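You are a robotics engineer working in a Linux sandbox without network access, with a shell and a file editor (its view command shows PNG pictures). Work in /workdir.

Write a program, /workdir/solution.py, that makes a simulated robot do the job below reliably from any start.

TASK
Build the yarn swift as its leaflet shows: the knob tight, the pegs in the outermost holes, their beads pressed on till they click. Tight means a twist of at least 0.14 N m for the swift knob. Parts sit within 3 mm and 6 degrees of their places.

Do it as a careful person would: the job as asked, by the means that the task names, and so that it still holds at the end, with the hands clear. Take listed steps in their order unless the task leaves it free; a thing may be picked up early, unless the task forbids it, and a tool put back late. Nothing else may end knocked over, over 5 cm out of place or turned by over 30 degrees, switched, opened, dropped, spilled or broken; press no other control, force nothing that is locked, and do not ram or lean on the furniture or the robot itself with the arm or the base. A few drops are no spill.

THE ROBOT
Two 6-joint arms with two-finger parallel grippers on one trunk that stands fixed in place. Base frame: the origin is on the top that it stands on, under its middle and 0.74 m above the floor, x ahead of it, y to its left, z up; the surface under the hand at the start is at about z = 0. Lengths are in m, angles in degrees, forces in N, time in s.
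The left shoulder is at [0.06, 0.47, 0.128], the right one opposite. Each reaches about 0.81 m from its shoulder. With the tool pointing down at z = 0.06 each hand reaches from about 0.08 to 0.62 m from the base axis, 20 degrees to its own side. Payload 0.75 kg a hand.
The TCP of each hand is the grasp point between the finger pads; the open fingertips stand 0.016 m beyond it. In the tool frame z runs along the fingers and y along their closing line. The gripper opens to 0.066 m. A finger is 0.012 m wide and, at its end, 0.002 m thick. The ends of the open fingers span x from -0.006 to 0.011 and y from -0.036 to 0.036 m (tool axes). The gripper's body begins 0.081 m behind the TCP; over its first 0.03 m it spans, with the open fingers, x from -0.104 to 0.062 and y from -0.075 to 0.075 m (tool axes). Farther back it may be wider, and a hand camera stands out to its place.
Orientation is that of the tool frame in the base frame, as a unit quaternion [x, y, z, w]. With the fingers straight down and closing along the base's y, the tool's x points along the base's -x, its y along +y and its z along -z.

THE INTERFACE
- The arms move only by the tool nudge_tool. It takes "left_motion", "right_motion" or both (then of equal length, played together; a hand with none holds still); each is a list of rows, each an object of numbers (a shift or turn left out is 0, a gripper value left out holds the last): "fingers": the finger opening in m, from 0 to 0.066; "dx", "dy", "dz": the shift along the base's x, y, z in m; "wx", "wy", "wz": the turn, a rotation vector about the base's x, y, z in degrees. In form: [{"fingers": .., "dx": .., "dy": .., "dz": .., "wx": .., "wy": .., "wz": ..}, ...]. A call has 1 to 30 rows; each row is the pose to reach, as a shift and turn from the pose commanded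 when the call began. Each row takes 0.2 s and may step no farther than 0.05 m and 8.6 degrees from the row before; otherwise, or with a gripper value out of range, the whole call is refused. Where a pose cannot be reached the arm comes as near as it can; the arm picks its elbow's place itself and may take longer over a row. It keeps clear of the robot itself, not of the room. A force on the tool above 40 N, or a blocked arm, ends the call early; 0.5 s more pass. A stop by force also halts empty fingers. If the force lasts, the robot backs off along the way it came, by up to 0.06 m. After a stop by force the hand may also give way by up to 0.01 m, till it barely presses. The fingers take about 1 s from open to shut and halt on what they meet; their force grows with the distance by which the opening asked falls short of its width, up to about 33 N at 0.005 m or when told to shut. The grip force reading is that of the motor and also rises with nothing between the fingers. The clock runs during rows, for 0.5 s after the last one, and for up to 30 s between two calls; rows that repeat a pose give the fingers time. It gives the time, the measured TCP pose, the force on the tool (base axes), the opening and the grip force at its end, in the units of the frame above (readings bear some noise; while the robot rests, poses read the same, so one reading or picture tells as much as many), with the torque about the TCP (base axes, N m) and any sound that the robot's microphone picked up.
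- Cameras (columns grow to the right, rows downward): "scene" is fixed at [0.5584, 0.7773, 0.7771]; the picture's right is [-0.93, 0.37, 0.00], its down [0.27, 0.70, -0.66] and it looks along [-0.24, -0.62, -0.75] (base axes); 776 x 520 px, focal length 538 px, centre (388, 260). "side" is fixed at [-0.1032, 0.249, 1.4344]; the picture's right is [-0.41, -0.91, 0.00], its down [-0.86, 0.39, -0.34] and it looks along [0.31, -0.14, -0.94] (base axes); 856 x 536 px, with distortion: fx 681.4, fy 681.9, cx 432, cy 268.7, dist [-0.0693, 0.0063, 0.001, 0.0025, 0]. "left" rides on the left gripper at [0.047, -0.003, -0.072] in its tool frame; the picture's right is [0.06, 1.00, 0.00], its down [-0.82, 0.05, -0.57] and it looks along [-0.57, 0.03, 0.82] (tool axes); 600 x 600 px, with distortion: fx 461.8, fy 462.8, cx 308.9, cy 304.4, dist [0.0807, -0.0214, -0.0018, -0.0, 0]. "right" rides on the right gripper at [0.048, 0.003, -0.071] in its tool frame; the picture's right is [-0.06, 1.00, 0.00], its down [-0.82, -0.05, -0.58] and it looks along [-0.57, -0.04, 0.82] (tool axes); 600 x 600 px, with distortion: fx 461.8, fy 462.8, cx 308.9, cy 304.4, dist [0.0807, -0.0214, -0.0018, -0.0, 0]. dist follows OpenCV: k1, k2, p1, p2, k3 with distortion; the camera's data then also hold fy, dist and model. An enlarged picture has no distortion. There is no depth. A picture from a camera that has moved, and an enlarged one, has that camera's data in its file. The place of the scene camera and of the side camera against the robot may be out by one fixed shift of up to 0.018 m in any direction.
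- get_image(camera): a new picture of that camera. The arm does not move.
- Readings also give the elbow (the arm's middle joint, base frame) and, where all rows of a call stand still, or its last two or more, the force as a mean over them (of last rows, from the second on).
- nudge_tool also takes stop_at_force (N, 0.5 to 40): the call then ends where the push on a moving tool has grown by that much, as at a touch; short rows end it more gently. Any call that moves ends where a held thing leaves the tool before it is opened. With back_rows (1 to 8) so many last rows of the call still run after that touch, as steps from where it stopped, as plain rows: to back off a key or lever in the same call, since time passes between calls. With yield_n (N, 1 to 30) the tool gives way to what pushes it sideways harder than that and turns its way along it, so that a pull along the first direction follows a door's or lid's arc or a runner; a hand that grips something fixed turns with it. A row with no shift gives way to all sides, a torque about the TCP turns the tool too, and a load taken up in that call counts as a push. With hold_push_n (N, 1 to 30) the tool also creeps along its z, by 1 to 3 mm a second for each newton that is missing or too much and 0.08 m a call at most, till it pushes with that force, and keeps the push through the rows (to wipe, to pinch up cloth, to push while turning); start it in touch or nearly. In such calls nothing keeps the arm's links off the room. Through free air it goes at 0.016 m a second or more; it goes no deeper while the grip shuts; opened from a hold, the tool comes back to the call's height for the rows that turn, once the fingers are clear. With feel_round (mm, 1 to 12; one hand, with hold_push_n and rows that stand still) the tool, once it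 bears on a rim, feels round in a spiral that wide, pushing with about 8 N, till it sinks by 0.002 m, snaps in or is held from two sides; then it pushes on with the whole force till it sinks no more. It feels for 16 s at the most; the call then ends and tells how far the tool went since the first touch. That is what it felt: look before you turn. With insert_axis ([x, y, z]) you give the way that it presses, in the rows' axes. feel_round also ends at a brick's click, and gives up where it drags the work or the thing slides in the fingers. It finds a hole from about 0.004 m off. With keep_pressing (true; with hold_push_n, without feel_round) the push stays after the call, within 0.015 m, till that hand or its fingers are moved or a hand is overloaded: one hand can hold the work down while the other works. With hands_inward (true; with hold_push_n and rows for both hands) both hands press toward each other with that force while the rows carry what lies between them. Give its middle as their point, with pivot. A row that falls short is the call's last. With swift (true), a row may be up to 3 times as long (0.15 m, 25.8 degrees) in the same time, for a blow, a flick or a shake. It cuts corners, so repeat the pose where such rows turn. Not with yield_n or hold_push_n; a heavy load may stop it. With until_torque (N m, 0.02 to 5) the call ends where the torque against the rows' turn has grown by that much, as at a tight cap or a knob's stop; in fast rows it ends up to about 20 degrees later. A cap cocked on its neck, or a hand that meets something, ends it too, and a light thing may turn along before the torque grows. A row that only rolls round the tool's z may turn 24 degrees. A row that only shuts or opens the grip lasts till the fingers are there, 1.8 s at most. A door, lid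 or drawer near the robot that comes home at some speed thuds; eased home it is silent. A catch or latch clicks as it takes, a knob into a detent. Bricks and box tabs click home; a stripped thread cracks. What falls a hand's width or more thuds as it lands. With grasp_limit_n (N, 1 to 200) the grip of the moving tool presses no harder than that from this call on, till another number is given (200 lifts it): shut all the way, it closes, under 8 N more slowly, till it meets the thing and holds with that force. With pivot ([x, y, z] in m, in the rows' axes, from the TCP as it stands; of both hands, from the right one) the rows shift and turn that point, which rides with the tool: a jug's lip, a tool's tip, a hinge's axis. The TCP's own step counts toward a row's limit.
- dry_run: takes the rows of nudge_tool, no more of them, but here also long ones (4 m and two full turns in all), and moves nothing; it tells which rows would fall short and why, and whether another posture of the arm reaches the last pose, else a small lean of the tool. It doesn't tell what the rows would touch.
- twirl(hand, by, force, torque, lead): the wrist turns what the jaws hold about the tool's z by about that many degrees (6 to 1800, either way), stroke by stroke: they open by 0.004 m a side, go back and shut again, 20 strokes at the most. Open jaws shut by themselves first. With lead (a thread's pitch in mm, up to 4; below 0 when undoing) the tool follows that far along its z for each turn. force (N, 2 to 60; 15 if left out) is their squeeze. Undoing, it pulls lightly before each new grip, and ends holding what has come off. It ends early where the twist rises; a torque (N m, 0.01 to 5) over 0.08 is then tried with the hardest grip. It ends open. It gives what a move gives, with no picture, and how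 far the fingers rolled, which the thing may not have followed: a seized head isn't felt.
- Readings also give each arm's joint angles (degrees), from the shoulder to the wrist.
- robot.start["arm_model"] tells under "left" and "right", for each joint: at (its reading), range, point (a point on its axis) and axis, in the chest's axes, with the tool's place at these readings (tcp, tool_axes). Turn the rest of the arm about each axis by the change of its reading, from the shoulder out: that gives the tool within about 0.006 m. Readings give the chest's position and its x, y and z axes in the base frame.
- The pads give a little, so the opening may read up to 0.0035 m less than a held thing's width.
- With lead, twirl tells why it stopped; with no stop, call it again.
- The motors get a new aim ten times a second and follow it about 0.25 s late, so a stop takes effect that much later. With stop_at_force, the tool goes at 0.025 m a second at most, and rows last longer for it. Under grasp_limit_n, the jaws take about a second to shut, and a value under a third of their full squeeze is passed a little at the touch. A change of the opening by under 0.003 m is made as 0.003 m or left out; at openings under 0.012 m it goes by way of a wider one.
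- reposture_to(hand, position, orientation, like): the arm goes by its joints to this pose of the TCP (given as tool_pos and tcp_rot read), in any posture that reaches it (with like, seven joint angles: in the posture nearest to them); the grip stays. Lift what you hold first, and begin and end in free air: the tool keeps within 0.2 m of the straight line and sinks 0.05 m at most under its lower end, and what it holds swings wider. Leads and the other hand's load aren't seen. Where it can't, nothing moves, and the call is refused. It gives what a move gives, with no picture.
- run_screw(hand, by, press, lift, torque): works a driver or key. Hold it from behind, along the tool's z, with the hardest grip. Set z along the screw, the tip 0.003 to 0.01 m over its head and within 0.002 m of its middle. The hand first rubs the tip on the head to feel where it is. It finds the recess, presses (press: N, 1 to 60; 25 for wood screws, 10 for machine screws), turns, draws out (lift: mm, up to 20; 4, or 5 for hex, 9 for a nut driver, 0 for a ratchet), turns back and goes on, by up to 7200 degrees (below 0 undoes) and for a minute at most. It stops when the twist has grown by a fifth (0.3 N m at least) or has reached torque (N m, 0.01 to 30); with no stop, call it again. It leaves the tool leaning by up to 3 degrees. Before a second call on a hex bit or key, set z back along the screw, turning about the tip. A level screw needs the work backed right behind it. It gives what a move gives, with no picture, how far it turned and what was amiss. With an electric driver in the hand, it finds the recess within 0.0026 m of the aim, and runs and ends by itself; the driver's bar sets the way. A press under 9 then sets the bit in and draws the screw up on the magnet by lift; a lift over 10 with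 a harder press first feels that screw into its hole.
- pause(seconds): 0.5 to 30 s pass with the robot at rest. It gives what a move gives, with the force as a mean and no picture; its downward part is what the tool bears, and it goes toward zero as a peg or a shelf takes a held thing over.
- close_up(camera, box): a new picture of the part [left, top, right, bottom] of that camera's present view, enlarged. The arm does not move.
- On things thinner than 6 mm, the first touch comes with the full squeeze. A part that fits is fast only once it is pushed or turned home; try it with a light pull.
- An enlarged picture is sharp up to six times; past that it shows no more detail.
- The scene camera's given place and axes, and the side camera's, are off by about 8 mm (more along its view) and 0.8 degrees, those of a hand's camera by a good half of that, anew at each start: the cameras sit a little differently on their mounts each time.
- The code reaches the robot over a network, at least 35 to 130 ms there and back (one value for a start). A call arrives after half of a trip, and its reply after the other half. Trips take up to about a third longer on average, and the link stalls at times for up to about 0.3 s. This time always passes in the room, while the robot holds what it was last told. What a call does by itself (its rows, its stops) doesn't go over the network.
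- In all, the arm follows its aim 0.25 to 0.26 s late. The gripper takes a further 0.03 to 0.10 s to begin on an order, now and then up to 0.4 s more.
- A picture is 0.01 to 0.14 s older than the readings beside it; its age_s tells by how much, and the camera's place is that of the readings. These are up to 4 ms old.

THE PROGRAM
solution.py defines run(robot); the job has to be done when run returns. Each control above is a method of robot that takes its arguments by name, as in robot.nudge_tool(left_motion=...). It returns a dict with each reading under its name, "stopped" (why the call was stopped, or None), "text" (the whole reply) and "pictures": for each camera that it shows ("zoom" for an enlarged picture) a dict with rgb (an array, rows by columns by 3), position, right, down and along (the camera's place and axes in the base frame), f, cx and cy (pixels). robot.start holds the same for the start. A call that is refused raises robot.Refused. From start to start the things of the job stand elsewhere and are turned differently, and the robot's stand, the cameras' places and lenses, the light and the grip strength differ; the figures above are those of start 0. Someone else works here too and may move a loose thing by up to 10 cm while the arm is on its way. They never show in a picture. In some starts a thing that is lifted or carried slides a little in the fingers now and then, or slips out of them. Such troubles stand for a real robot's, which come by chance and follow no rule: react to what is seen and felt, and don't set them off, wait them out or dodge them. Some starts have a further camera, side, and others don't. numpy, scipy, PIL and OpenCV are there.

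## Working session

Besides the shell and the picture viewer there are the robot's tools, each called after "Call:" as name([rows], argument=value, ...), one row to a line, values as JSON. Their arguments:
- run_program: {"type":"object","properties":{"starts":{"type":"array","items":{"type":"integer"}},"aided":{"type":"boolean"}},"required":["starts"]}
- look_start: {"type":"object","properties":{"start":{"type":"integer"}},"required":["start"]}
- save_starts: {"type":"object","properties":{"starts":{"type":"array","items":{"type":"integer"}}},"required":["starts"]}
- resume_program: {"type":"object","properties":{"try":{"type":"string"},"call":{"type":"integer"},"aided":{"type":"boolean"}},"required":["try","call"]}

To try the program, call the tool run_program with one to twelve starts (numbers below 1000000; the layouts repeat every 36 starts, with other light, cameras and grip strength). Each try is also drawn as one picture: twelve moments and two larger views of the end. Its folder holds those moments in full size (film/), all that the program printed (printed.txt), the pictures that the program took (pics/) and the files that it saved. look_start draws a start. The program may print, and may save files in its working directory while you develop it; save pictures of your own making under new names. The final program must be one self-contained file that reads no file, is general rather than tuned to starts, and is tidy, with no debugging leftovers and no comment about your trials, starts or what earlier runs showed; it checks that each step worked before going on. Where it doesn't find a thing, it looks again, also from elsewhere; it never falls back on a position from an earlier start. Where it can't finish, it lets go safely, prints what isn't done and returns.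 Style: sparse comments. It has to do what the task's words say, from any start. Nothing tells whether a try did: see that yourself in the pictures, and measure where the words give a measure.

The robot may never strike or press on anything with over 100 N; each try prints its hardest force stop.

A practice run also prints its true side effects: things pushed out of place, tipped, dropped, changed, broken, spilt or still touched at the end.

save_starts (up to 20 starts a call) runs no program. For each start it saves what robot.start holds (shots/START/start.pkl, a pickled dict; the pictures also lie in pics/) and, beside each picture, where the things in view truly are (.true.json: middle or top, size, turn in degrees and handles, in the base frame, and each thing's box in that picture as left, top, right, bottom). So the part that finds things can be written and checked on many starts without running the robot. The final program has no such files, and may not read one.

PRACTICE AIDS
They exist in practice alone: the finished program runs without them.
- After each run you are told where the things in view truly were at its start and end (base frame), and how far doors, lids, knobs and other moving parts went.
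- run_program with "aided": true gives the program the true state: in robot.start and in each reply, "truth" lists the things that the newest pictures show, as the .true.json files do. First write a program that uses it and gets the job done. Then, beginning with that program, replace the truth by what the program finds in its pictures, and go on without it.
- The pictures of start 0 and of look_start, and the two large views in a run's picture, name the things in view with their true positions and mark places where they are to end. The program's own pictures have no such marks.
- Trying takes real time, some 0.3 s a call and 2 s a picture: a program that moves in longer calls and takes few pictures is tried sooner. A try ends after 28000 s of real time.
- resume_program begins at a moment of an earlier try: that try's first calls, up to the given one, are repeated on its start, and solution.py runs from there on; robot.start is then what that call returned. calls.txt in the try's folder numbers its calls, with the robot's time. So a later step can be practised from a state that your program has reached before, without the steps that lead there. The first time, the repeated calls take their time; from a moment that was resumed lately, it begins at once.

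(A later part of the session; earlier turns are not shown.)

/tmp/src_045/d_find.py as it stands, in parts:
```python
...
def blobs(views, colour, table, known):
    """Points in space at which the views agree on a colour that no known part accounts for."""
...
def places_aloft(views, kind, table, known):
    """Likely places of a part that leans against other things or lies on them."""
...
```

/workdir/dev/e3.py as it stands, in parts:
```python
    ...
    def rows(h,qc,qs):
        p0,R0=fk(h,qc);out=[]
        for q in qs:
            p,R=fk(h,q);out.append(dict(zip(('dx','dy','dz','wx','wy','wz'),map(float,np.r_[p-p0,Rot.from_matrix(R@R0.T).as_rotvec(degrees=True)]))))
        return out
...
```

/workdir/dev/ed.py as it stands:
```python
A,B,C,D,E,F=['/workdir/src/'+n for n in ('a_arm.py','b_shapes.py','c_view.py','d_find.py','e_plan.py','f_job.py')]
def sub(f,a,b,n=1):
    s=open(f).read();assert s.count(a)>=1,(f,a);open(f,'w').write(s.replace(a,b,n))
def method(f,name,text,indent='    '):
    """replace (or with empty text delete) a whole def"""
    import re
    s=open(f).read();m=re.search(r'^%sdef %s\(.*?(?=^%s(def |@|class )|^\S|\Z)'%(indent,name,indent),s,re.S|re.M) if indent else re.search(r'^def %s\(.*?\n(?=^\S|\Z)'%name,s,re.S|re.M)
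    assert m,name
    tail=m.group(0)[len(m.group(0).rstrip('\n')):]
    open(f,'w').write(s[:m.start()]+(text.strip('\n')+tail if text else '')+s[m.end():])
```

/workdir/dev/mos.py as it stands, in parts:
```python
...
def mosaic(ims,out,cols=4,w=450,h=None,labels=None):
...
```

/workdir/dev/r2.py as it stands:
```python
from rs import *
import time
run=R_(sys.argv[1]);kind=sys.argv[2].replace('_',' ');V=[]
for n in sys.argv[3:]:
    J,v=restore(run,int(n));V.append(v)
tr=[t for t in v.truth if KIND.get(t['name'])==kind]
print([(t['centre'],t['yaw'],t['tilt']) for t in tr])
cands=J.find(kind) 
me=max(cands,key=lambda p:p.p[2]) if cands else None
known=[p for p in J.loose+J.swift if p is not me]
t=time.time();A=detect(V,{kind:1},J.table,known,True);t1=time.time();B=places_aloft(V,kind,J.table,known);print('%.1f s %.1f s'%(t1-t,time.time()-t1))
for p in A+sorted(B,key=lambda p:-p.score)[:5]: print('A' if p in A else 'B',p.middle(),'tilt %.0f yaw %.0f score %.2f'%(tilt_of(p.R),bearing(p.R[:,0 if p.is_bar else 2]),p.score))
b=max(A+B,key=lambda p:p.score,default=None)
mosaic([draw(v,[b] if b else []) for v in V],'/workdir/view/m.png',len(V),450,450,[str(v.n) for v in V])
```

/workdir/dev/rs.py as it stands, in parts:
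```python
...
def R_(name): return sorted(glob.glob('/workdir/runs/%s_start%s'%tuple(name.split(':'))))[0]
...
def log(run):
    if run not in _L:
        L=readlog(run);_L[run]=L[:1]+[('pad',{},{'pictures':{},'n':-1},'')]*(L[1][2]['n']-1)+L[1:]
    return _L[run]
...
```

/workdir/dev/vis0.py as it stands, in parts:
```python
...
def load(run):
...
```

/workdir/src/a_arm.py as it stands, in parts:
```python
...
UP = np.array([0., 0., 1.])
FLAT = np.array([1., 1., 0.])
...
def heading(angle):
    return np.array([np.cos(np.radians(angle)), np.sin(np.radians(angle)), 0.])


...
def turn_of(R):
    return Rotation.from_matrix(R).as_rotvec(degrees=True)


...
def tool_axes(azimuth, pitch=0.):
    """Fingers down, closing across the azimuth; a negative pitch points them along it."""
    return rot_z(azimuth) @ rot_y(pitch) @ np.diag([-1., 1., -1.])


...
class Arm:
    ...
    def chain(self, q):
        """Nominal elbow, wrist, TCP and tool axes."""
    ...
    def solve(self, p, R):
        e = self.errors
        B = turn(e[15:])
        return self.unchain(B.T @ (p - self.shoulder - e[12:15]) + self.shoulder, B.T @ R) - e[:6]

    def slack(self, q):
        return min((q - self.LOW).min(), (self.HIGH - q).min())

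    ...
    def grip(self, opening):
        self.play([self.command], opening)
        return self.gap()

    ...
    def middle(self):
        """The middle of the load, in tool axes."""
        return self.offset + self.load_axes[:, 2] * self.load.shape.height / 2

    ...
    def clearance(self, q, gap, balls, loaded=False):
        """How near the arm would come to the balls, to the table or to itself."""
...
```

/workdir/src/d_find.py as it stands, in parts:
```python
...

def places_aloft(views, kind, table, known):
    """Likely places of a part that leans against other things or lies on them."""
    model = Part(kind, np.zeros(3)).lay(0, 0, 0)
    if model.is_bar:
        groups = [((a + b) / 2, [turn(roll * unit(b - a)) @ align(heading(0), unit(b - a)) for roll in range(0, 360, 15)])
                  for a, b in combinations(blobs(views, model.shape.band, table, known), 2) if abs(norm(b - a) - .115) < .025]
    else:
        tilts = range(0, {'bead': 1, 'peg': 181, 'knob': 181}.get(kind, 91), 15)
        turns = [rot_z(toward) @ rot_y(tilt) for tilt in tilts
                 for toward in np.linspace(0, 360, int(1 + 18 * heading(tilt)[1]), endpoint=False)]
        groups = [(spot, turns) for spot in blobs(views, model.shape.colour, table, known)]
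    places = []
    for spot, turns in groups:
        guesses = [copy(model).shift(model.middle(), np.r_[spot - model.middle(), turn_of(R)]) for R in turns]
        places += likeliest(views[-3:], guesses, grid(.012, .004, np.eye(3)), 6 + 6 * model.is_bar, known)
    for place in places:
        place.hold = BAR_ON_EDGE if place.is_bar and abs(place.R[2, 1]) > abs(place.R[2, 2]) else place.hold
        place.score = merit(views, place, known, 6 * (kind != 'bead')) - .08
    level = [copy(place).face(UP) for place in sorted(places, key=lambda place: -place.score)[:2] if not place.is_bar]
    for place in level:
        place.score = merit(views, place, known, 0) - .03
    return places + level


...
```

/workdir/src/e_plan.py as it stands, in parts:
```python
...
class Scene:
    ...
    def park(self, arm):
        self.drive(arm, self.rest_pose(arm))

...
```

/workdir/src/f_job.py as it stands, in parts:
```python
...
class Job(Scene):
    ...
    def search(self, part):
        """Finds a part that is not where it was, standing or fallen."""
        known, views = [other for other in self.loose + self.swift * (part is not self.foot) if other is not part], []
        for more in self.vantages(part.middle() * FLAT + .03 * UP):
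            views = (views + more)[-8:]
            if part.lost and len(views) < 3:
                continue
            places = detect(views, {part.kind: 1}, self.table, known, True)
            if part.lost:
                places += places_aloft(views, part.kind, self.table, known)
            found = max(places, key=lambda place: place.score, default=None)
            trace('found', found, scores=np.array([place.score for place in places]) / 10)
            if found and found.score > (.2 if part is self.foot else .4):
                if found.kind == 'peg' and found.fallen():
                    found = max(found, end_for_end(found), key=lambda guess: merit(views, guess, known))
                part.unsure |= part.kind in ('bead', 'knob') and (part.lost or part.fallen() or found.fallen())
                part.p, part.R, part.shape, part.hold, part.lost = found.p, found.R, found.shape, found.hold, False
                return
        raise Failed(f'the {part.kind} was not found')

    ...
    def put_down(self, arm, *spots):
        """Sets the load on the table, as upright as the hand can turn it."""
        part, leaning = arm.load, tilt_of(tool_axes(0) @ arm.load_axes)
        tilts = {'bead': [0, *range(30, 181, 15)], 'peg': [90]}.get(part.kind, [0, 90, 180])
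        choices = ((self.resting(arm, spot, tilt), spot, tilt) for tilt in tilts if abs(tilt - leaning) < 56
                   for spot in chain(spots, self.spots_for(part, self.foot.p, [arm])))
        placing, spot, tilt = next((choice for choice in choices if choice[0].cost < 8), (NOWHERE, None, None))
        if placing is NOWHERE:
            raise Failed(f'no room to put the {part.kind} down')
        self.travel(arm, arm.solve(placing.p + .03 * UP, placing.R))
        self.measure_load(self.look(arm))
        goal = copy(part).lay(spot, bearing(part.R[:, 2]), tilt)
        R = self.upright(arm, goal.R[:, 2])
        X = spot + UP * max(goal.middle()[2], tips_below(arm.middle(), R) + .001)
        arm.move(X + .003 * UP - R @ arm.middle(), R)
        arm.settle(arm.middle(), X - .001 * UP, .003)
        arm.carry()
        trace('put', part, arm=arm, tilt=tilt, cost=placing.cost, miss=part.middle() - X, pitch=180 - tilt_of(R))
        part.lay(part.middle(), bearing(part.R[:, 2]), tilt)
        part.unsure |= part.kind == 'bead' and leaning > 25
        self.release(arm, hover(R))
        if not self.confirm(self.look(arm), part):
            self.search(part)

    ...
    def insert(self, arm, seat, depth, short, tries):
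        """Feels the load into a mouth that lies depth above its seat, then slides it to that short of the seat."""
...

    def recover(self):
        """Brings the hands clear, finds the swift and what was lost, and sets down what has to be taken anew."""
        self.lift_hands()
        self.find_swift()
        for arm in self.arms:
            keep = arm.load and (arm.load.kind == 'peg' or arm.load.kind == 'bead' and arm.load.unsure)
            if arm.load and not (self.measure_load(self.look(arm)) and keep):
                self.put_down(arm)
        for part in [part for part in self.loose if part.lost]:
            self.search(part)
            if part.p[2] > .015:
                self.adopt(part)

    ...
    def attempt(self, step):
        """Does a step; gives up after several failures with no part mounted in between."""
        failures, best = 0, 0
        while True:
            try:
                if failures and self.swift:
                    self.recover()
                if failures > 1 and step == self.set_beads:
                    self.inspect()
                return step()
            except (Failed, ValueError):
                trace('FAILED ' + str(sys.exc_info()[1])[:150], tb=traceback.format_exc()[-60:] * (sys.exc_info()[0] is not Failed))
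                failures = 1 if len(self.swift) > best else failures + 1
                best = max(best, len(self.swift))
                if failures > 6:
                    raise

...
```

```bash
cd /workdir; cat > /tmp/e1.py <<'E'
import sys;sys.path.insert(0,'dev')
from ed import *
sub(F,"'peg': [90]}","'peg': [90, 0]}")
sub(F,"def recover(self):","def recover(self, failures):")
sub(F,"arm.load.kind == 'peg' or arm.load.kind == 'bead' and arm.load.unsure)","arm.load.kind == 'peg' and failures < 3 or arm.load.kind == 'bead' and arm.load.unsure)")
sub(F,"self.recover()","self.recover(failures)")
E
python3 /tmp/e1.py; grep -n "DROP\|FAILED" runs/046_start70/trace.txt | cut -c1-100 | head -5;  grep -A6 "DROP bead" runs/046_start70/trace.txt | cut -c1-170; echo; grep -A8 "DROP peg" runs/046_start74/trace.txt | cut -c1-170; grep "FAILED" runs/046_start74/trace.txt | cut -c1-100
```

```text
150:337 DROP peg at [289.2,-308.6,223.4]
152:340 510s FAILED dropped peg tb=
231:527 DROP bead at [286.7,-325.3,216.8]
233:530 794s FAILED dropped bead tb=
316:712 1040s FAILED the bead is out of reach tb=
527 DROP bead at [286.7,-325.3,216.8]
528 ['_dropping', 'drive', 'park', 'fetch'] thud 
530 794s FAILED dropped bead tb=
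539 804s track foot [205.5,33.3,0.0] err[2.5,2.3,0.0] tilt0/0.0 yaw90.2 tilt0.1 (-90,0) met=0.92 drift=[0.3,0.5,0.0]
547 821s found bead [149.3,-388.6,0.9] err[0.3,2.4,0.9] tilt180/0.0 scores=[75.5,78.5,86.7]
550 830s confirm bead [419.5,159.8,-0.0] err[3.5,2.8,0.0] tilt0/0.0 score=0.81 both=[0.8]
553 833s over bead [419.5,159.8,-0.0] l g47.9 F[1.0,-1.3,-0.1] cost0.3 pitch0 miss=[-0.0,-0.2,-0.8]

359 DROP peg at [223.3,-109.1,118.2]
362 563s FAILED dropped peg tb=
372 575s track foot [226.2,42.1,0.0] err[-1.8,0.1,0.0] tilt0/0.0 yaw-90.5 tilt0.7 (89,0) met=0.96 drift=[0.1,0.4,0.0]
379 592s found peg [216.3,-125.8,8.0] err[0.7,3.4,-9.0] tilt73/90.0 scores=[31.4,-1.5,-1.9,2.5,-1.6,-1.0,3.1,0.9,4.8,1.5,5.6,1.9,-1.9,17.9,19.9,4.3,17.9,7.0,12.1,15.4,11.
389 624s found peg [216.3,-125.8,8.0] err[0.8,3.3,-9.0] tilt73/90.0 scores=[32.8,-3.8,-3.1,-6.1,-1.6,-5.6,-6.4,12.1,8.4,11.1,19.8,1.2,15.9,7.1,5.6,10.4,2.0,12.8,5.6,4.7,9
400 665s found peg [237.7,120.4,9.0] err[-19.3,233.4,36.5] tilt73/0.0 scores=[30.9,-2.7,1.7,1.3,-0.9,-5.1,0.4,0.3,-3.2,-1.4,-1.2,-2.5,-5.7,17.6,15.0,15.0,13.4,8.5,11.7,11
420 750s found peg [326.9,-457.9,69.1] err[-59.1,-212.9,59.6] tilt0/0.0 scores=[-3.7,-1.0,-3.9,-4.9,-4.1,-4.3,-8.0,-8.0,-8.0,-8.0,-8.0,-8.0,0.6,0.0,-0.5,0.4,-0.8,-1.5,-7.
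442 842s found peg [367.4,-245.9,9.0] err[-18.6,-0.9,-0.5] tilt0/0.0 scores=[30.9,-8.0,-3.8,-8.0,-7.2,-5.1,-2.2,17.8,27.7,9.1,14.6,15.9,15.1,-4.2,-5.0,-4.7,-5.0,-7.2,-6.5
460 917s found peg [356.1,-512.4,76.8] err[-26.0,-233.3,51.1] tilt0/50.5 scores=[25.6,1.9,3.6,6.4,-3.1,4.8,-3.4,32.7,24.6,15.3,25.5,18.1,21.7,27.6,30.4,25.1,17.6,20.5,24.
308 476s FAILED the swift is not where it was tb=
362 563s FAILED dropped peg tb=
460 917s FAILED the peg was not found tb=
556 1287s FAILED the peg was not found tb=
652 1664s FAILED the peg was not found tb=
748 2036s FAILED the peg was not found tb=
844 2406s FAILED the peg was not found tb=
940 2779s FAILED the peg was not found tb=
```

```bash
cd /workdir/dev; python3 r2.py 046:74 peg 374 376 379 2>&1 | tail -8; cp ../view/m.png ../view/m1.png; python3 rs.py s450 raw 046:74 376 379 046:70 545 547; grep -B8 -A3 "FAILED the swift" ../runs/046_start74/trace.txt | cut -c1-170
```

```text
[([0.257, -0.113, 0.017], -55.0, 73), ([0.344, -0.154, 0.054], -65.0, 0), ([0.365, -0.199, 0.054], -65.0, 0), ([0.386, -0.245, 0.054], -65.0, 0)]
7.9 s 11.6 s
A [ 0.257 -0.11   0.008] tilt 90 yaw 21 score 0.33
B [0.4629 0.0258 0.0636] tilt 51 yaw -115 score 0.20
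B [0.4695 0.0218 0.055 ] tilt 47 yaw -138 score 0.18
B [0.4724 0.0288 0.0565] tilt 61 yaw -154 score 0.12
B [0.4727 0.0404 0.0487] tilt 63 yaw -65 score 0.12
B [0.4716 0.0315 0.058 ] tilt 120 yaw 21 score 0.07
289 437s stroke knob [223.5,41.3,111.8] r g31.5 F[-3.0,-11.6,0.6] T0.17 q6 161.3 [222.6,40.9,129.3] stopped=None
292 442s track foot [223.7,41.3,0.0] err[-0.3,1.3,0.0] tilt0/0.0 yaw-26.9 tilt2.2 (152,0) met=0.86 drift=[-0.9,-0.7,-0.0]
292 442s knob knob [223.7,41.3,110.8] err[-0.3,1.3,0.8] tilt0/0.0 r g49.5 F[0.8,1.2,0.1] met=0.42
299 457s stroke knob [223.7,41.3,110.8] r g31.6 F[5.8,16.8,3.4] T0.14 q6 161.2 [222.2,41.3,126.9] stopped=None
302 461s track foot [223.8,41.3,0.0] err[-0.2,1.3,0.0] tilt0/0.0 yaw-26.8 tilt2.1 (152,0) met=0.83 drift=[-1.0,-0.7,-0.0]
302 461s knob knob [223.8,41.3,109.7] err[-0.2,1.3,0.7] tilt0/0.0 r g49.6 F[1.6,5.1,-1.8] met=0.44
305 471s stroke knob [223.8,41.3,109.7] r g31.6 F[4.2,12.3,-0.9] T0.16 q6 161.3 [225.3,44.6,126.9] stopped=None
308 476s track foot [227.1,43.2,0.0] err[-0.9,1.2,0.0] tilt0/0.0 yaw-23.3 tilt2.6 (137,0) met=0.07 drift=[0.3,0.5,-0.0]
308 476s FAILED the swift is not where it was tb=
318 493s track foot [226.3,42.9,0.0] err[-1.7,0.9,0.0] tilt0/0.0 yaw-42.9 tilt2.6 (137,0) met=0.89 drift=[-0.1,-0.3,-0.0]
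320 500s track foot [226.4,42.3,0.0] err[-1.6,0.3,0.0] tilt0/0.0 yaw-42.7 tilt1.5 (137,0) met=0.73 drift=[-0.4,0.5,-0.0]
320 500s knob knob [226.4,42.3,108.6] err[-1.6,0.3,0.6] tilt0/0.0 l g49.6 F[1.5,-1.3,3.8] met=0.45
```

View /workdir/view/m.png

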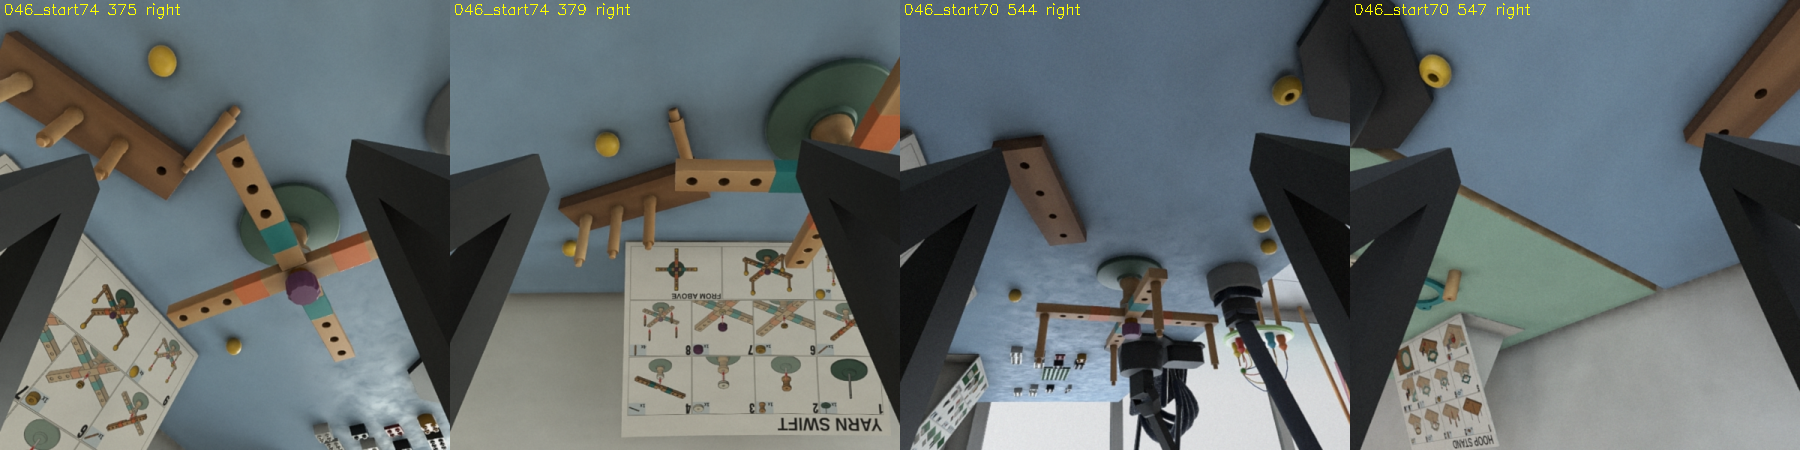

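```bash
cd /workdir; cat > /tmp/e1.py <<'E'
import sys;sys.path.insert(0,'dev')
from ed import *
sub(D,"def places_aloft(views, kind, table, known):","def places_aloft(views, kind, table, known, hints):")
sub(D,"""        groups = [(spot, turns) for spot in blobs(views, model.shape.colour, table, known)]
""","""        spots = [hint.middle() + .006 * UP for hint in hints] + blobs(views, model.shape.colour, table, known)
        groups = [(spot, turns) for spot in spots]
""")
sub(F,"places_aloft(views, part.kind, self.table, known)","places_aloft(views, part.kind, self.table, known, places)")
E
python3 /tmp/e1.py; cd dev; sed -i 's/places_aloft(V,kind,J.table,known)/places_aloft(V,kind,J.table,known,A)/' r2.py; python3 r2.py 046:74 peg 374 376 379 2>&1 | tail -7
cat > t12.py <<'E'
from rs import *
import json
ims=[]
for run,cam in (('046:70','scene'),('046:71','scene'),('046:71','side'),('046:69','scene')):
    f=R_(run)+'/pics/000_%s'%cam
    if not os.path.exists(f+'.png'):continue
    im=cv2.imread(f+'.png');c=json.load(open(f+'.json'));L=log(R_(run));st=L[0][2]
    R=np.array([c['right'],c['down'],c['along']]).T
    for n in 'left','right':
        sh=np.add(st['chest position'],st['arm_model'][n]['point'][1])
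        def pr(X):
            C=(X-c['position'])@R;return C[...,:2]/C[...,2:]*c['f']+[c['cx'],c['cy']]
        u=pr(sh*FLAT+.04*UP)
        if not(0<u[0]<im.shape[1] and 0<u[1]<im.shape[0]):continue
        k=3;big=cv2.resize(cv2.convertScaleAbs(im,alpha=2.5),None,fx=k,fy=k,interpolation=cv2.INTER_CUBIC)
        for r,z,col in (.105,0,(0,0,255)),(.07,.015,(0,255,0)),(.06,.08,(255,0,0)):
            for a in range(0,360,10):cv2.circle(big,np.int32(pr(sh*FLAT+r*heading(a)+z*UP)*k).tolist(),2,col,-1)
        ims.append(cv2.getRectSubPix(big,(600,600),tuple(u*k)))
mosaic(ims[:3],'/workdir/view/m.png',3,600,600,['']*3)
E
python3 t12.py
```

```text
7.4 s 16.7 s
A [ 0.257 -0.11   0.008] tilt 90 yaw 21 score 0.33
B [ 0.2564 -0.1121  0.0176] tilt 73 yaw 18 score 0.69
B [ 0.2564 -0.1121  0.0175] tilt 73 yaw 18 score 0.69
B [ 0.2564 -0.1121  0.0176] tilt 72 yaw 18 score 0.68
B [ 0.2567 -0.112   0.0178] tilt 105 yaw -162 score 0.41
B [ 0.2566 -0.112   0.0178] tilt 105 yaw -162 score 0.41
```

View /workdir/view/m.png

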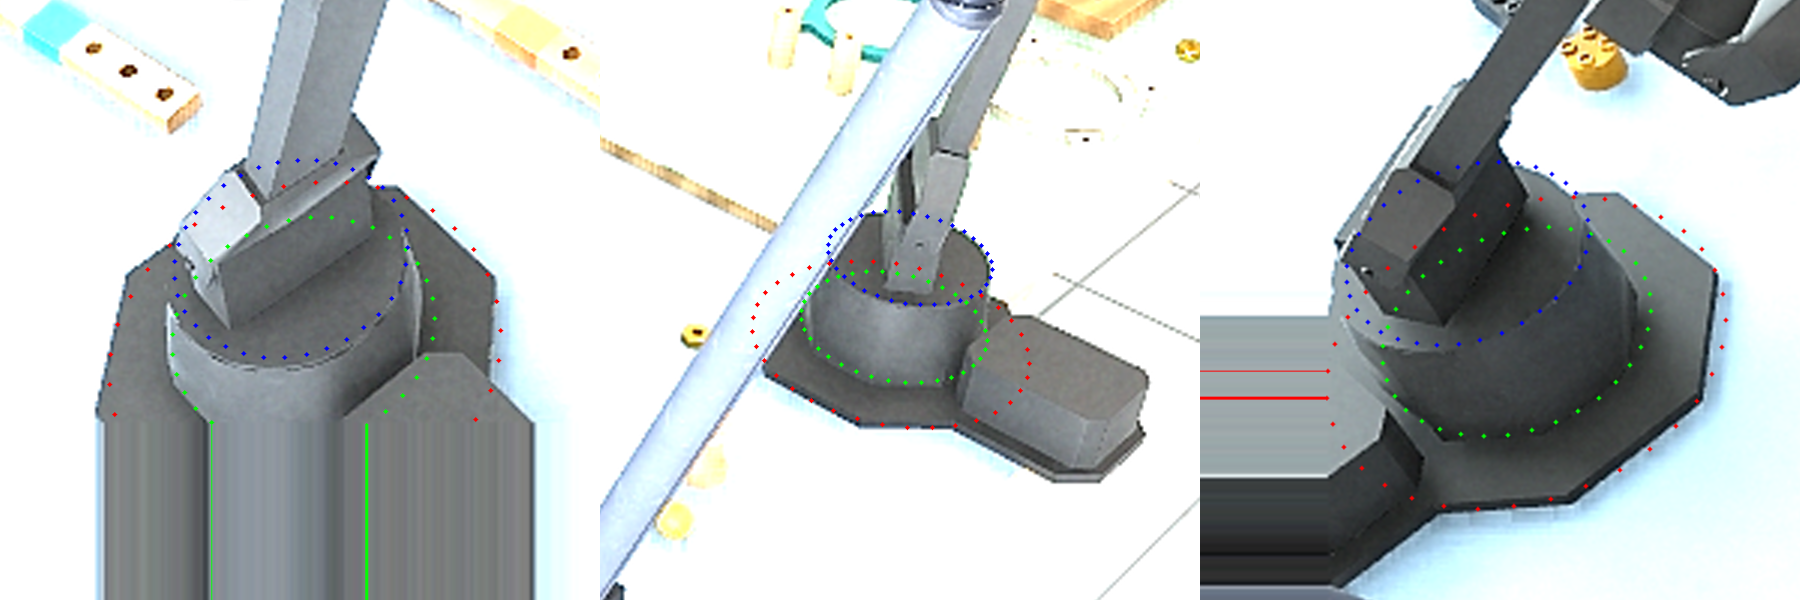

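```bash
cd /workdir; cat dev/build.py; cat dev/res.py dev/drop.py; cat > dev/x_base.py <<'E'
def _run(robot):
    J=Job(robot);arm=J.arms[0];J.park(arm);arm.grip(.04)
    for pitch,roll in ((0,0),(0,180),(15,0),(-15,180),(-15,0)):
        out=[]
        for r in .17,.15,.135,.125,.118,.11:
            R=tool_axes(42+roll,pitch);X=arm.shoulder*FLAT+r*heading(42)+.012*UP;p=X-R@[.002,0,.007]
            q=arm.solve(p,R);top=arm.solve(p+.08*UP,R)
            p0,R0=arm.chain(arm.command)[2:];rows=[]
            for s in top,q:
                P,S=arm.chain(s)[2:];rows.append(dict(zip(('dx','dy','dz','wx','wy','wz'),np.r_[P-p0,turn_of(S@R0.T)].tolist())))
            try: t=robot.dry_run(right_motion=rows)['text']
            except Exception as e: t=str(e)
            print(pitch,roll,r,'slack%.0f'%arm.slack(q),t[:170].replace('\n',' '))
E
python3 dev/build.py dev/x_base.py
```

```text
import glob,sys,re
s=''.join(open(f).read().rstrip('\n')+'\n\n' for f in sorted(glob.glob('/workdir/src/*.py'))).rstrip('\n')+'\n'
s=re.sub(r'\n\n+(?=(class|def|@lru_cache|[A-Z_]+ = ))',lambda m:m.group(0) if m.group(0).count('\n')<=3 else '\n\n\n',s)
if 'final' in sys.argv: s=''.join(l for l in s.splitlines(True) if not l.strip().startswith('trace('))
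else: s+=open('/workdir/dev/dbg.py').read()+''.join(open(f).read() for f in sys.argv[1:])
open('/workdir/solution.py','w').write(s);compile(s,'s','exec');print(len(s.splitlines()),'lines')

def restore(robot, name, n, base=None):
    """Job as it was at call n of an earlier run (base: the run holding the survey)."""
    L = pickle.load(open('/workdir/runs/%s/log.pkl' % name, 'rb'))
    B = pickle.load(open('/workdir/runs/%s/log.pkl' % base, 'rb')) if base else L
    class Rb: start = B[0][2]
    J = Job(Rb); J.link.robot = robot; robot.n = n
    upto = [l[2] for l in L[1:] if l[2]['n'] <= n]
    J.link.readings = [d for d in upto if 'left_tool_pos' in d][-1]
    st = [d for d in upto if 'state' in d][-1]['state']
    P = [Part(*p) for p in st['parts']]; J.swift, J.loose = P[:st['nswift']], P[st['nswift']:]; J.foot = P[0]
    J.pegs = {k: P[i] for k, i in st['pegs'].items()}; J.beads = {k: P[i] for k, i in st['beads'].items()}; J.clicked = set(J.beads)
    for a in J.arms:
        a.errors, a.command, l, a.offset, a.load_axes, a.table_colour, a.mount = st['arms'][a.name]; a.load = None if l is None else P[l]
        a.command = a.joints()
        if st['helper'] == a.name: J.helper = a
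    t, J.fixed, _ = pickle.load(open('/workdir/runs/%s/end.pkl' % (base or name), 'rb')); J.table = Table.__new__(Table); J.table.__dict__ = t
    LOG[0] = B[0]
    return J

_follow = Arm.follow
DROPS = {}
def _dropping(arm, legs, speed=.035, fingers=None):
    caller = [sys._getframe(k).f_code.co_name for k in (1, 2, 3)]
    if not DROPS:
        DROPS['rng'] = rng = np.random.default_rng(int(abs(LOG[0][2]['left_tool_pos'][0]) * 1e4) + SEED)
        DROPS['kinds'] = list(rng.choice(KINDS, NDROP, replace=False))
        TR.append('drops ' + str(DROPS['kinds']))
    rng = DROPS['rng']
    if arm.load and arm.load.kind in DROPS['kinds'] and caller[0] == 'drive' and caller[2] in ('stack', 'bring_over', 'fetch'):
        if caller[2] != 'fetch' or rng.random() < .5:
            DROPS['kinds'].remove(arm.load.kind)
            way = [q for leg in legs for q in leg]
            k = len(way) if rng.random() < .3 else int(rng.integers(3, len(way)))
            _follow(arm, [way[:k]], speed, fingers)
            arm.carry(); TR.append('%d DROP %s at %s' % (SPY.n, arm.load.kind, _f(arm.load.p)))
            arm.play([arm.command], arm.gap() + .008); arm.play([arm.command] * 3); arm.play([arm.command], 0)
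            raise Failed('dropped ' + arm.load.kind)
    _follow(arm, legs, speed, fingers)
Arm.follow = _dropping
SEED, NDROP, KINDS = 1, 2, ['peg', 'bead']
2494 lines
```

Call:
run_program(starts=[70], aided=true)

```text
start 70: the program ran to its end; ended at 5 s after 33 calls; force stops 0; side effects: none; picture: runs/047_start70/film.png
truly, at the start (base frame, m): swift foot middle [0.25, 0.039, 0.059], turned 1.0 degrees; turned column middle [0.072, -0.247, 0.025], turned 155.0 degrees; bearing ring middle [0.329, -0.365, 0.005], turned 2.0 degrees; brass collar middle [0.166, -0.367, 0.005], turned -66.0 degrees; teal swift arm middle [0.394, 0.454, 0.008], turned -170.0 degrees; orange swift arm middle [0.19, 0.246, 0.008], turned -173.0 degrees; swift peg middle [0.347, -0.096, 0.054], turned -68.0 degrees; swift peg middle [0.366, -0.142, 0.054], turned -68.0 degrees; swift peg middle [0.384, -0.188, 0.054], turned -68.0 degrees; swift peg middle [0.403, -0.235, 0.054], turned -68.0 degrees; swift knob middle [0.213, -0.098, 0.01], turned 55.0 degrees; peg bead middle [0.424, 0.039, 0.012], turned -4.0 degrees; peg bead middle [0.096, -0.118, 0.012], turned -28.0 degrees; peg bead middle [0.046, -0.181, 0.012], turned 77.0 degrees; peg bead middle [0.223, -0.186, 0.012], turned 134.0 degrees; black two-by-two sloped brick middle [0.348, 0.591, 0.012], turned 89.0 degrees
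truly, at the end (base frame, m): swift foot middle [0.25, 0.039, 0.059], turned 1.0 degrees; turned column middle [0.072, -0.247, 0.025], turned 155.0 degrees; bearing ring middle [0.329, -0.365, 0.005], turned 2.0 degrees; brass collar middle [0.166, -0.367, 0.005], turned -66.0 degrees; teal swift arm middle [0.394, 0.454, 0.008], turned -170.0 degrees; orange swift arm middle [0.19, 0.246, 0.008], turned -173.0 degrees; swift peg middle [0.347, -0.096, 0.054], turned -68.0 degrees; swift peg middle [0.366, -0.142, 0.054], turned -68.0 degrees; swift peg middle [0.384, -0.188, 0.054], turned -68.0 degrees; swift peg middle [0.403, -0.235, 0.054], turned -68.0 degrees; swift knob middle [0.213, -0.098, 0.01], turned 55.0 degrees; peg bead middle [0.424, 0.039, 0.012], turned -4.0 degrees; peg bead middle [0.096, -0.118, 0.012], turned -28.0 degrees; peg bead middle [0.046, -0.181, 0.012], turned 77.0 degrees; peg bead middle [0.223, -0.186, 0.012], turned 134.0 degrees; black two-by-two sloped brick middle [0.348, 0.591, 0.012], turned 89.0 degrees
 0.11 slack12 right hand would fall short: row 1, 2 (row 1: the arm would meet the robot's body; short by 0.006 m and 1.0 degrees; no clear posture reaches the last pose from here)
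-15 180 0.17 slack-10 right hand would fall short: row 1, 2 (row 1: joint 6 at its end (1 is at the shoulder); short by 0.007 m and 4.0 degrees; no clear posture reaches the last pose from her
-15 180 0.15 slack-10 right hand would fall short: row 1, 2 (row 1: joint 6 at its end (1 is at the shoulder); short by 0.007 m and 4.0 degrees; no clear posture reaches the last pose from her
-15 180 0.135 slack-10 right hand would fall short: row 1, 2 (row 1: joint 6 at its end (1 is at the shoulder); short by 0.007 m and 4.0 degrees; no clear posture reaches the last pose from her
-15 180 0.125 slack-10 right hand would fall short: row 1, 2 (row 1: joint 6 at its end (1 is at the shoulder); short by 0.007 m and 4.0 degrees; no clear posture reaches the last pose from her
-15 180 0.118 slack-10 right hand would fall short: row 1, 2 (row 1: joint 6 at its end (1 is at the shoulder); short by 0.007 m and 4.0 degrees; no clear posture reaches the last pose from her
-15 180 0.11 slack-10 right hand would fall short: row 1, 2 (row 1: joint 6 at its end (1 is at the shoulder); short by 0.007 m and 4.0 degrees; no clear posture reaches the last pose from her
-15 0 0.17 slack5 right hand would fall short: row 2 (row 2: the arm would meet the robot's body; short by 0.011 m and 0.0 degrees; no clear posture reaches the last pose from here; it doe
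-15 0 0.15 slack1 right hand would fall short: row 2 (row 2: the arm would meet the robot's body; short by 0.031 m and 0.0 degrees; no clear posture reaches the last pose from here; it doe
-15 0 0.135 slack-1 right hand would fall short: row 2 (row 2: the arm would meet the robot's body; short by 0.055 m and 0.0 degrees; no clear posture reaches the last pose from here; it doe
-15 0 0.125 slack-2 right hand would fall short: row 2 (row 2: the arm would meet the robot's body; short by 0.076 m and 0.0 degrees; no clear posture reaches the last pose from here)
-15 0 0.118 slack-3 right hand would fall short: row 1, 2 (row 1: the arm would meet the robot's body; short by 0.008 m and 1.0 degrees; no clear posture reaches the last pose from here)
-15 0 0.11 slack-4 right hand would fall short: row 1, 2 (row 1: the arm would meet the robot's body; short by 0.008 m and 1.0 degrees; no clear posture reaches the last pose from here)
cpu 0 s, 33 calls, 0 mounted []
```

```bash
cd /workdir; head -18 runs/047_start70/printed.txt | sed 's/right hand would fall short//;s/no clear posture.*//' | cut -c1-130
```

```text
0 0 0.17 slack14 every row is in reach
0 0 0.15 slack11 every row is in reach
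0 0 0.135 slack8 : row 2 (row 2: the arm would meet the robot's body; short by 0.027 m and 0.0 degrees; 
0 0 0.125 slack7 : row 1, 2 (row 1: the arm would meet the robot's body; short by 0.003 m and 0.0 degrees; 
0 0 0.118 slack6 : row 1, 2 (row 1: the arm would meet the robot's body; short by 0.005 m and 1.0 degrees; 
0 0 0.11 slack4 : row 1, 2 (row 1: the arm would meet the robot's body; short by 0.005 m and 1.0 degrees; 
0 180 0.17 slack-10 : row 1, 2 (row 1: joint 6 at its end (1 is at the shoulder); short by 0.005 m and 3.0 degrees; 
0 180 0.15 slack-10 : row 1, 2 (row 1: joint 6 at its end (1 is at the shoulder); short by 0.005 m and 3.0 degrees; 
0 180 0.135 slack-10 : row 1, 2 (row 1: joint 6 at its end (1 is at the shoulder); short by 0.005 m and 3.0 degrees; 
0 180 0.125 slack-10 : row 1, 2 (row 1: joint 6 at its end (1 is at the shoulder); short by 0.005 m and 3.0 degrees; 
0 180 0.118 slack-10 : row 1, 2 (row 1: joint 6 at its end (1 is at the shoulder); short by 0.005 m and 3.0 degrees; 
0 180 0.11 slack-10 : row 1, 2 (row 1: joint 6 at its end (1 is at the shoulder); short by 0.005 m and 3.0 degrees; 
15 0 0.17 slack24 every row is in reach
15 0 0.15 slack20 every row is in reach
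15 0 0.135 slack17 every row is in reach
15 0 0.125 slack15 : row 2 (row 2: the arm would meet the robot's body; short by 0.081 m and 0.0 degrees; another posture of the a
15 0 0.118 slack14 : row 1, 2 (row 1: the arm would meet the robot's body; short by 0.005 m and 1.0 degrees; 
15 0 0.11 slack12 : row 1, 2 (row 1: the arm would meet the robot's body; short by 0.006 m and 1.0 degrees; 
```

```bash
cd /workdir; cat > dev/x_base.py <<'E'
def _run(robot):
    J=Job(robot);arm=J.arms[0];J.park(arm);arm.grip(.04)
    for pitch,roll in product((0,15,30,40,-20,-40),(0,30,60,90,120,150)):
        out=[]
        for r in .16,.145,.13,.118,.11:
            R=tool_axes(42+roll,pitch);X=arm.shoulder*FLAT+r*heading(42)+.012*UP;p=X-R@[.002,0,.007]
            q=arm.solve(p,R);top=arm.solve(p+.045*UP,R)
            p0,R0=arm.chain(arm.command)[2:];rows=[]
            for s in top,q:
                P,S=arm.chain(s)[2:];rows.append(dict(zip(('dx','dy','dz','wx','wy','wz'),np.r_[P-p0,turn_of(S@R0.T)].tolist())))
            t=robot.dry_run(right_motion=rows)['text']
            out.append('%s%4.0f'%('ok ' if 'every row' in t else 'BOD' if 'body' in t else 'jnt',1000*min(arm.clearance(s,.04,J.POLE) for s in (q,top))))
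        print(pitch,roll,' | '.join(out))
E
python3 dev/build.py dev/x_base.py
```

```text
2494 lines
```

Call:
run_program(starts=[70], aided=true)

```text
start 70: the program ran to its end; ended at 12 s after 183 calls; force stops 0; side effects: none; picture: runs/048_start70/film.png
truly, at the start (base frame, m): swift foot middle [0.25, 0.039, 0.059], turned 1.0 degrees; turned column middle [0.072, -0.247, 0.025], turned 155.0 degrees; bearing ring middle [0.329, -0.365, 0.005], turned 2.0 degrees; brass collar middle [0.166, -0.367, 0.005], turned -66.0 degrees; teal swift arm middle [0.394, 0.454, 0.008], turned -170.0 degrees; orange swift arm middle [0.19, 0.246, 0.008], turned -173.0 degrees; swift peg middle [0.347, -0.096, 0.054], turned -68.0 degrees; swift peg middle [0.366, -0.142, 0.054], turned -68.0 degrees; swift peg middle [0.384, -0.188, 0.054], turned -68.0 degrees; swift peg middle [0.403, -0.235, 0.054], turned -68.0 degrees; swift knob middle [0.213, -0.098, 0.01], turned 55.0 degrees; peg bead middle [0.424, 0.039, 0.012], turned -4.0 degrees; peg bead middle [0.096, -0.118, 0.012], turned -28.0 degrees; peg bead middle [0.046, -0.181, 0.012], turned 77.0 degrees; peg bead middle [0.223, -0.186, 0.012], turned 134.0 degrees; black two-by-two sloped brick middle [0.348, 0.591, 0.012], turned 89.0 degrees
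truly, at the end (base frame, m): swift foot middle [0.25, 0.039, 0.059], turned 1.0 degrees; turned column middle [0.072, -0.247, 0.025], turned 155.0 degrees; bearing ring middle [0.329, -0.365, 0.005], turned 2.0 degrees; brass collar middle [0.166, -0.367, 0.005], turned -66.0 degrees; teal swift arm middle [0.394, 0.454, 0.008], turned -170.0 degrees; orange swift arm middle [0.19, 0.246, 0.008], turned -173.0 degrees; swift peg middle [0.347, -0.096, 0.054], turned -68.0 degrees; swift peg middle [0.366, -0.142, 0.054], turned -68.0 degrees; swift peg middle [0.384, -0.188, 0.054], turned -68.0 degrees; swift peg middle [0.403, -0.235, 0.054], turned -68.0 degrees; swift knob middle [0.213, -0.098, 0.01], turned 55.0 degrees; peg bead middle [0.424, 0.039, 0.012], turned -4.0 degrees; peg bead middle [0.096, -0.118, 0.012], turned -28.0 degrees; peg bead middle [0.046, -0.181, 0.012], turned 77.0 degrees; peg bead middle [0.223, -0.186, 0.012], turned 134.0 degrees; black two-by-two sloped brick middle [0.348, 0.591, 0.012], turned 89.0 degrees
0 0 ok   12 | ok    1 | BOD -14 | BOD -24 | BOD -30
0 30 ok   -2 | BOD -15 | BOD -28 | BOD -30 | BOD -30
0 60 BOD  -8 | BOD -21 | BOD -30 | BOD -30 | BOD -30
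0 90 BOD  -6 | BOD -21 | BOD -30 | BOD -30 | BOD -30
0 120 BOD -10 | BOD -19 | BOD -27 | BOD -30 | BOD -30
0 150 jnt  -6 | jnt -21 | jnt -30 | jnt -30 | jnt -30
15 0 ok   25 | ok   10 | ok   -5 | BOD -16 | BOD -23
15 30 ok    8 | ok   -5 | BOD -18 | BOD -29 | BOD -30
15 60 BOD  -7 | BOD -21 | BOD -30 | BOD -30 | BOD -30
15 90 BOD  -6 | BOD -21 | BOD -30 | BOD -30 | BOD -30
15 120 BOD -20 | BOD -30 | BOD -30 | BOD -30 | BOD -33
15 150 jnt -15 | jnt -26 | jnt -30 | BOD -30 | BOD -33
30 0 ok   30 | ok   15 | ok    0 | BOD -11 | BOD -19
30 30 ok   18 | ok    4 | BOD -11 | BOD -23 | BOD -27
30 60 ok   -2 | BOD -17 | BOD -26 | BOD -30 | BOD -30
30 90 BOD  -9 | BOD -21 | BOD -30 | BOD -30 | BOD -30
30 120 BOD -23 | BOD -30 | BOD -30 | BOD -28 | BOD -35
30 150 BOD -30 | BOD -29 | BOD -32 | BOD -38 | BOD -42
40 0 ok    8 | ok    8 | ok   -0 | BOD -11 | BOD -18
40 30 ok    8 | ok    4 | BOD -11 | BOD -22 | BOD -27
40 60 ok    3 | ok  -11 | BOD -20 | BOD -25 | BOD -29
40 90 BOD -11 | BOD -21 | BOD -30 | BOD -30 | BOD -30
40 120 BOD -23 | BOD -30 | BOD -30 | BOD -30 | BOD -35
40 150 BOD -30 | BOD -30 | BOD -32 | BOD -39 | BOD -45
-20 0 BOD -11 | BOD -15 | BOD -28 | BOD -30 | BOD -37
-20 30 BOD -18 | BOD -30 | BOD -30 | BOD -31 | BOD -39
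-20 60 BOD -13 | BOD -21 | BOD -30 | BOD -30 | BOD -34
-20 90 BOD  -6 | BOD -20 | BOD -30 | BOD -30 | BOD -30
-20 120 BOD  -1 | BOD -14 | BOD -27 | BOD -30 | BOD -30
-20 150 jnt   6 | jnt  -8 | jnt -21 | jnt -28 | BOD -30
-40 0 BOD -47 | BOD -55 | BOD -75 | BOD -75 | BOD -75
-40 30 BOD -30 | BOD -30 | BOD -32 | BOD -38 | BOD -44
-40 60 BOD -26 | BOD -30 | BOD -30 | BOD -30 | BOD -35
-40 90 BOD -10 | BOD -20 | BOD -30 | BOD -30 | BOD -30
-40 120 ok    3 | BOD -11 | BOD -25 | BOD -30 | BOD -30
-40 150 jnt  19 | jnt   5 | jnt  -9 | BOD -18 | BOD -23
cpu 0 s, 183 calls, 0 mounted []
```

```bash
cd /workdir; head -16 runs/048_start70/printed.txt
```

```text
0 0 ok   12 | ok    1 | BOD -14 | BOD -24 | BOD -30
0 30 ok   -2 | BOD -15 | BOD -28 | BOD -30 | BOD -30
0 60 BOD  -8 | BOD -21 | BOD -30 | BOD -30 | BOD -30
0 90 BOD  -6 | BOD -21 | BOD -30 | BOD -30 | BOD -30
0 120 BOD -10 | BOD -19 | BOD -27 | BOD -30 | BOD -30
0 150 jnt  -6 | jnt -21 | jnt -30 | jnt -30 | jnt -30
15 0 ok   25 | ok   10 | ok   -5 | BOD -16 | BOD -23
15 30 ok    8 | ok   -5 | BOD -18 | BOD -29 | BOD -30
15 60 BOD  -7 | BOD -21 | BOD -30 | BOD -30 | BOD -30
15 90 BOD  -6 | BOD -21 | BOD -30 | BOD -30 | BOD -30
15 120 BOD -20 | BOD -30 | BOD -30 | BOD -30 | BOD -33
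15 150 jnt -15 | jnt -26 | jnt -30 | BOD -30 | BOD -33
30 0 ok   30 | ok   15 | ok    0 | BOD -11 | BOD -19
30 30 ok   18 | ok    4 | BOD -11 | BOD -23 | BOD -27
30 60 ok   -2 | BOD -17 | BOD -26 | BOD -30 | BOD -30
30 90 BOD  -9 | BOD -21 | BOD -30 | BOD -30 | BOD -30
```

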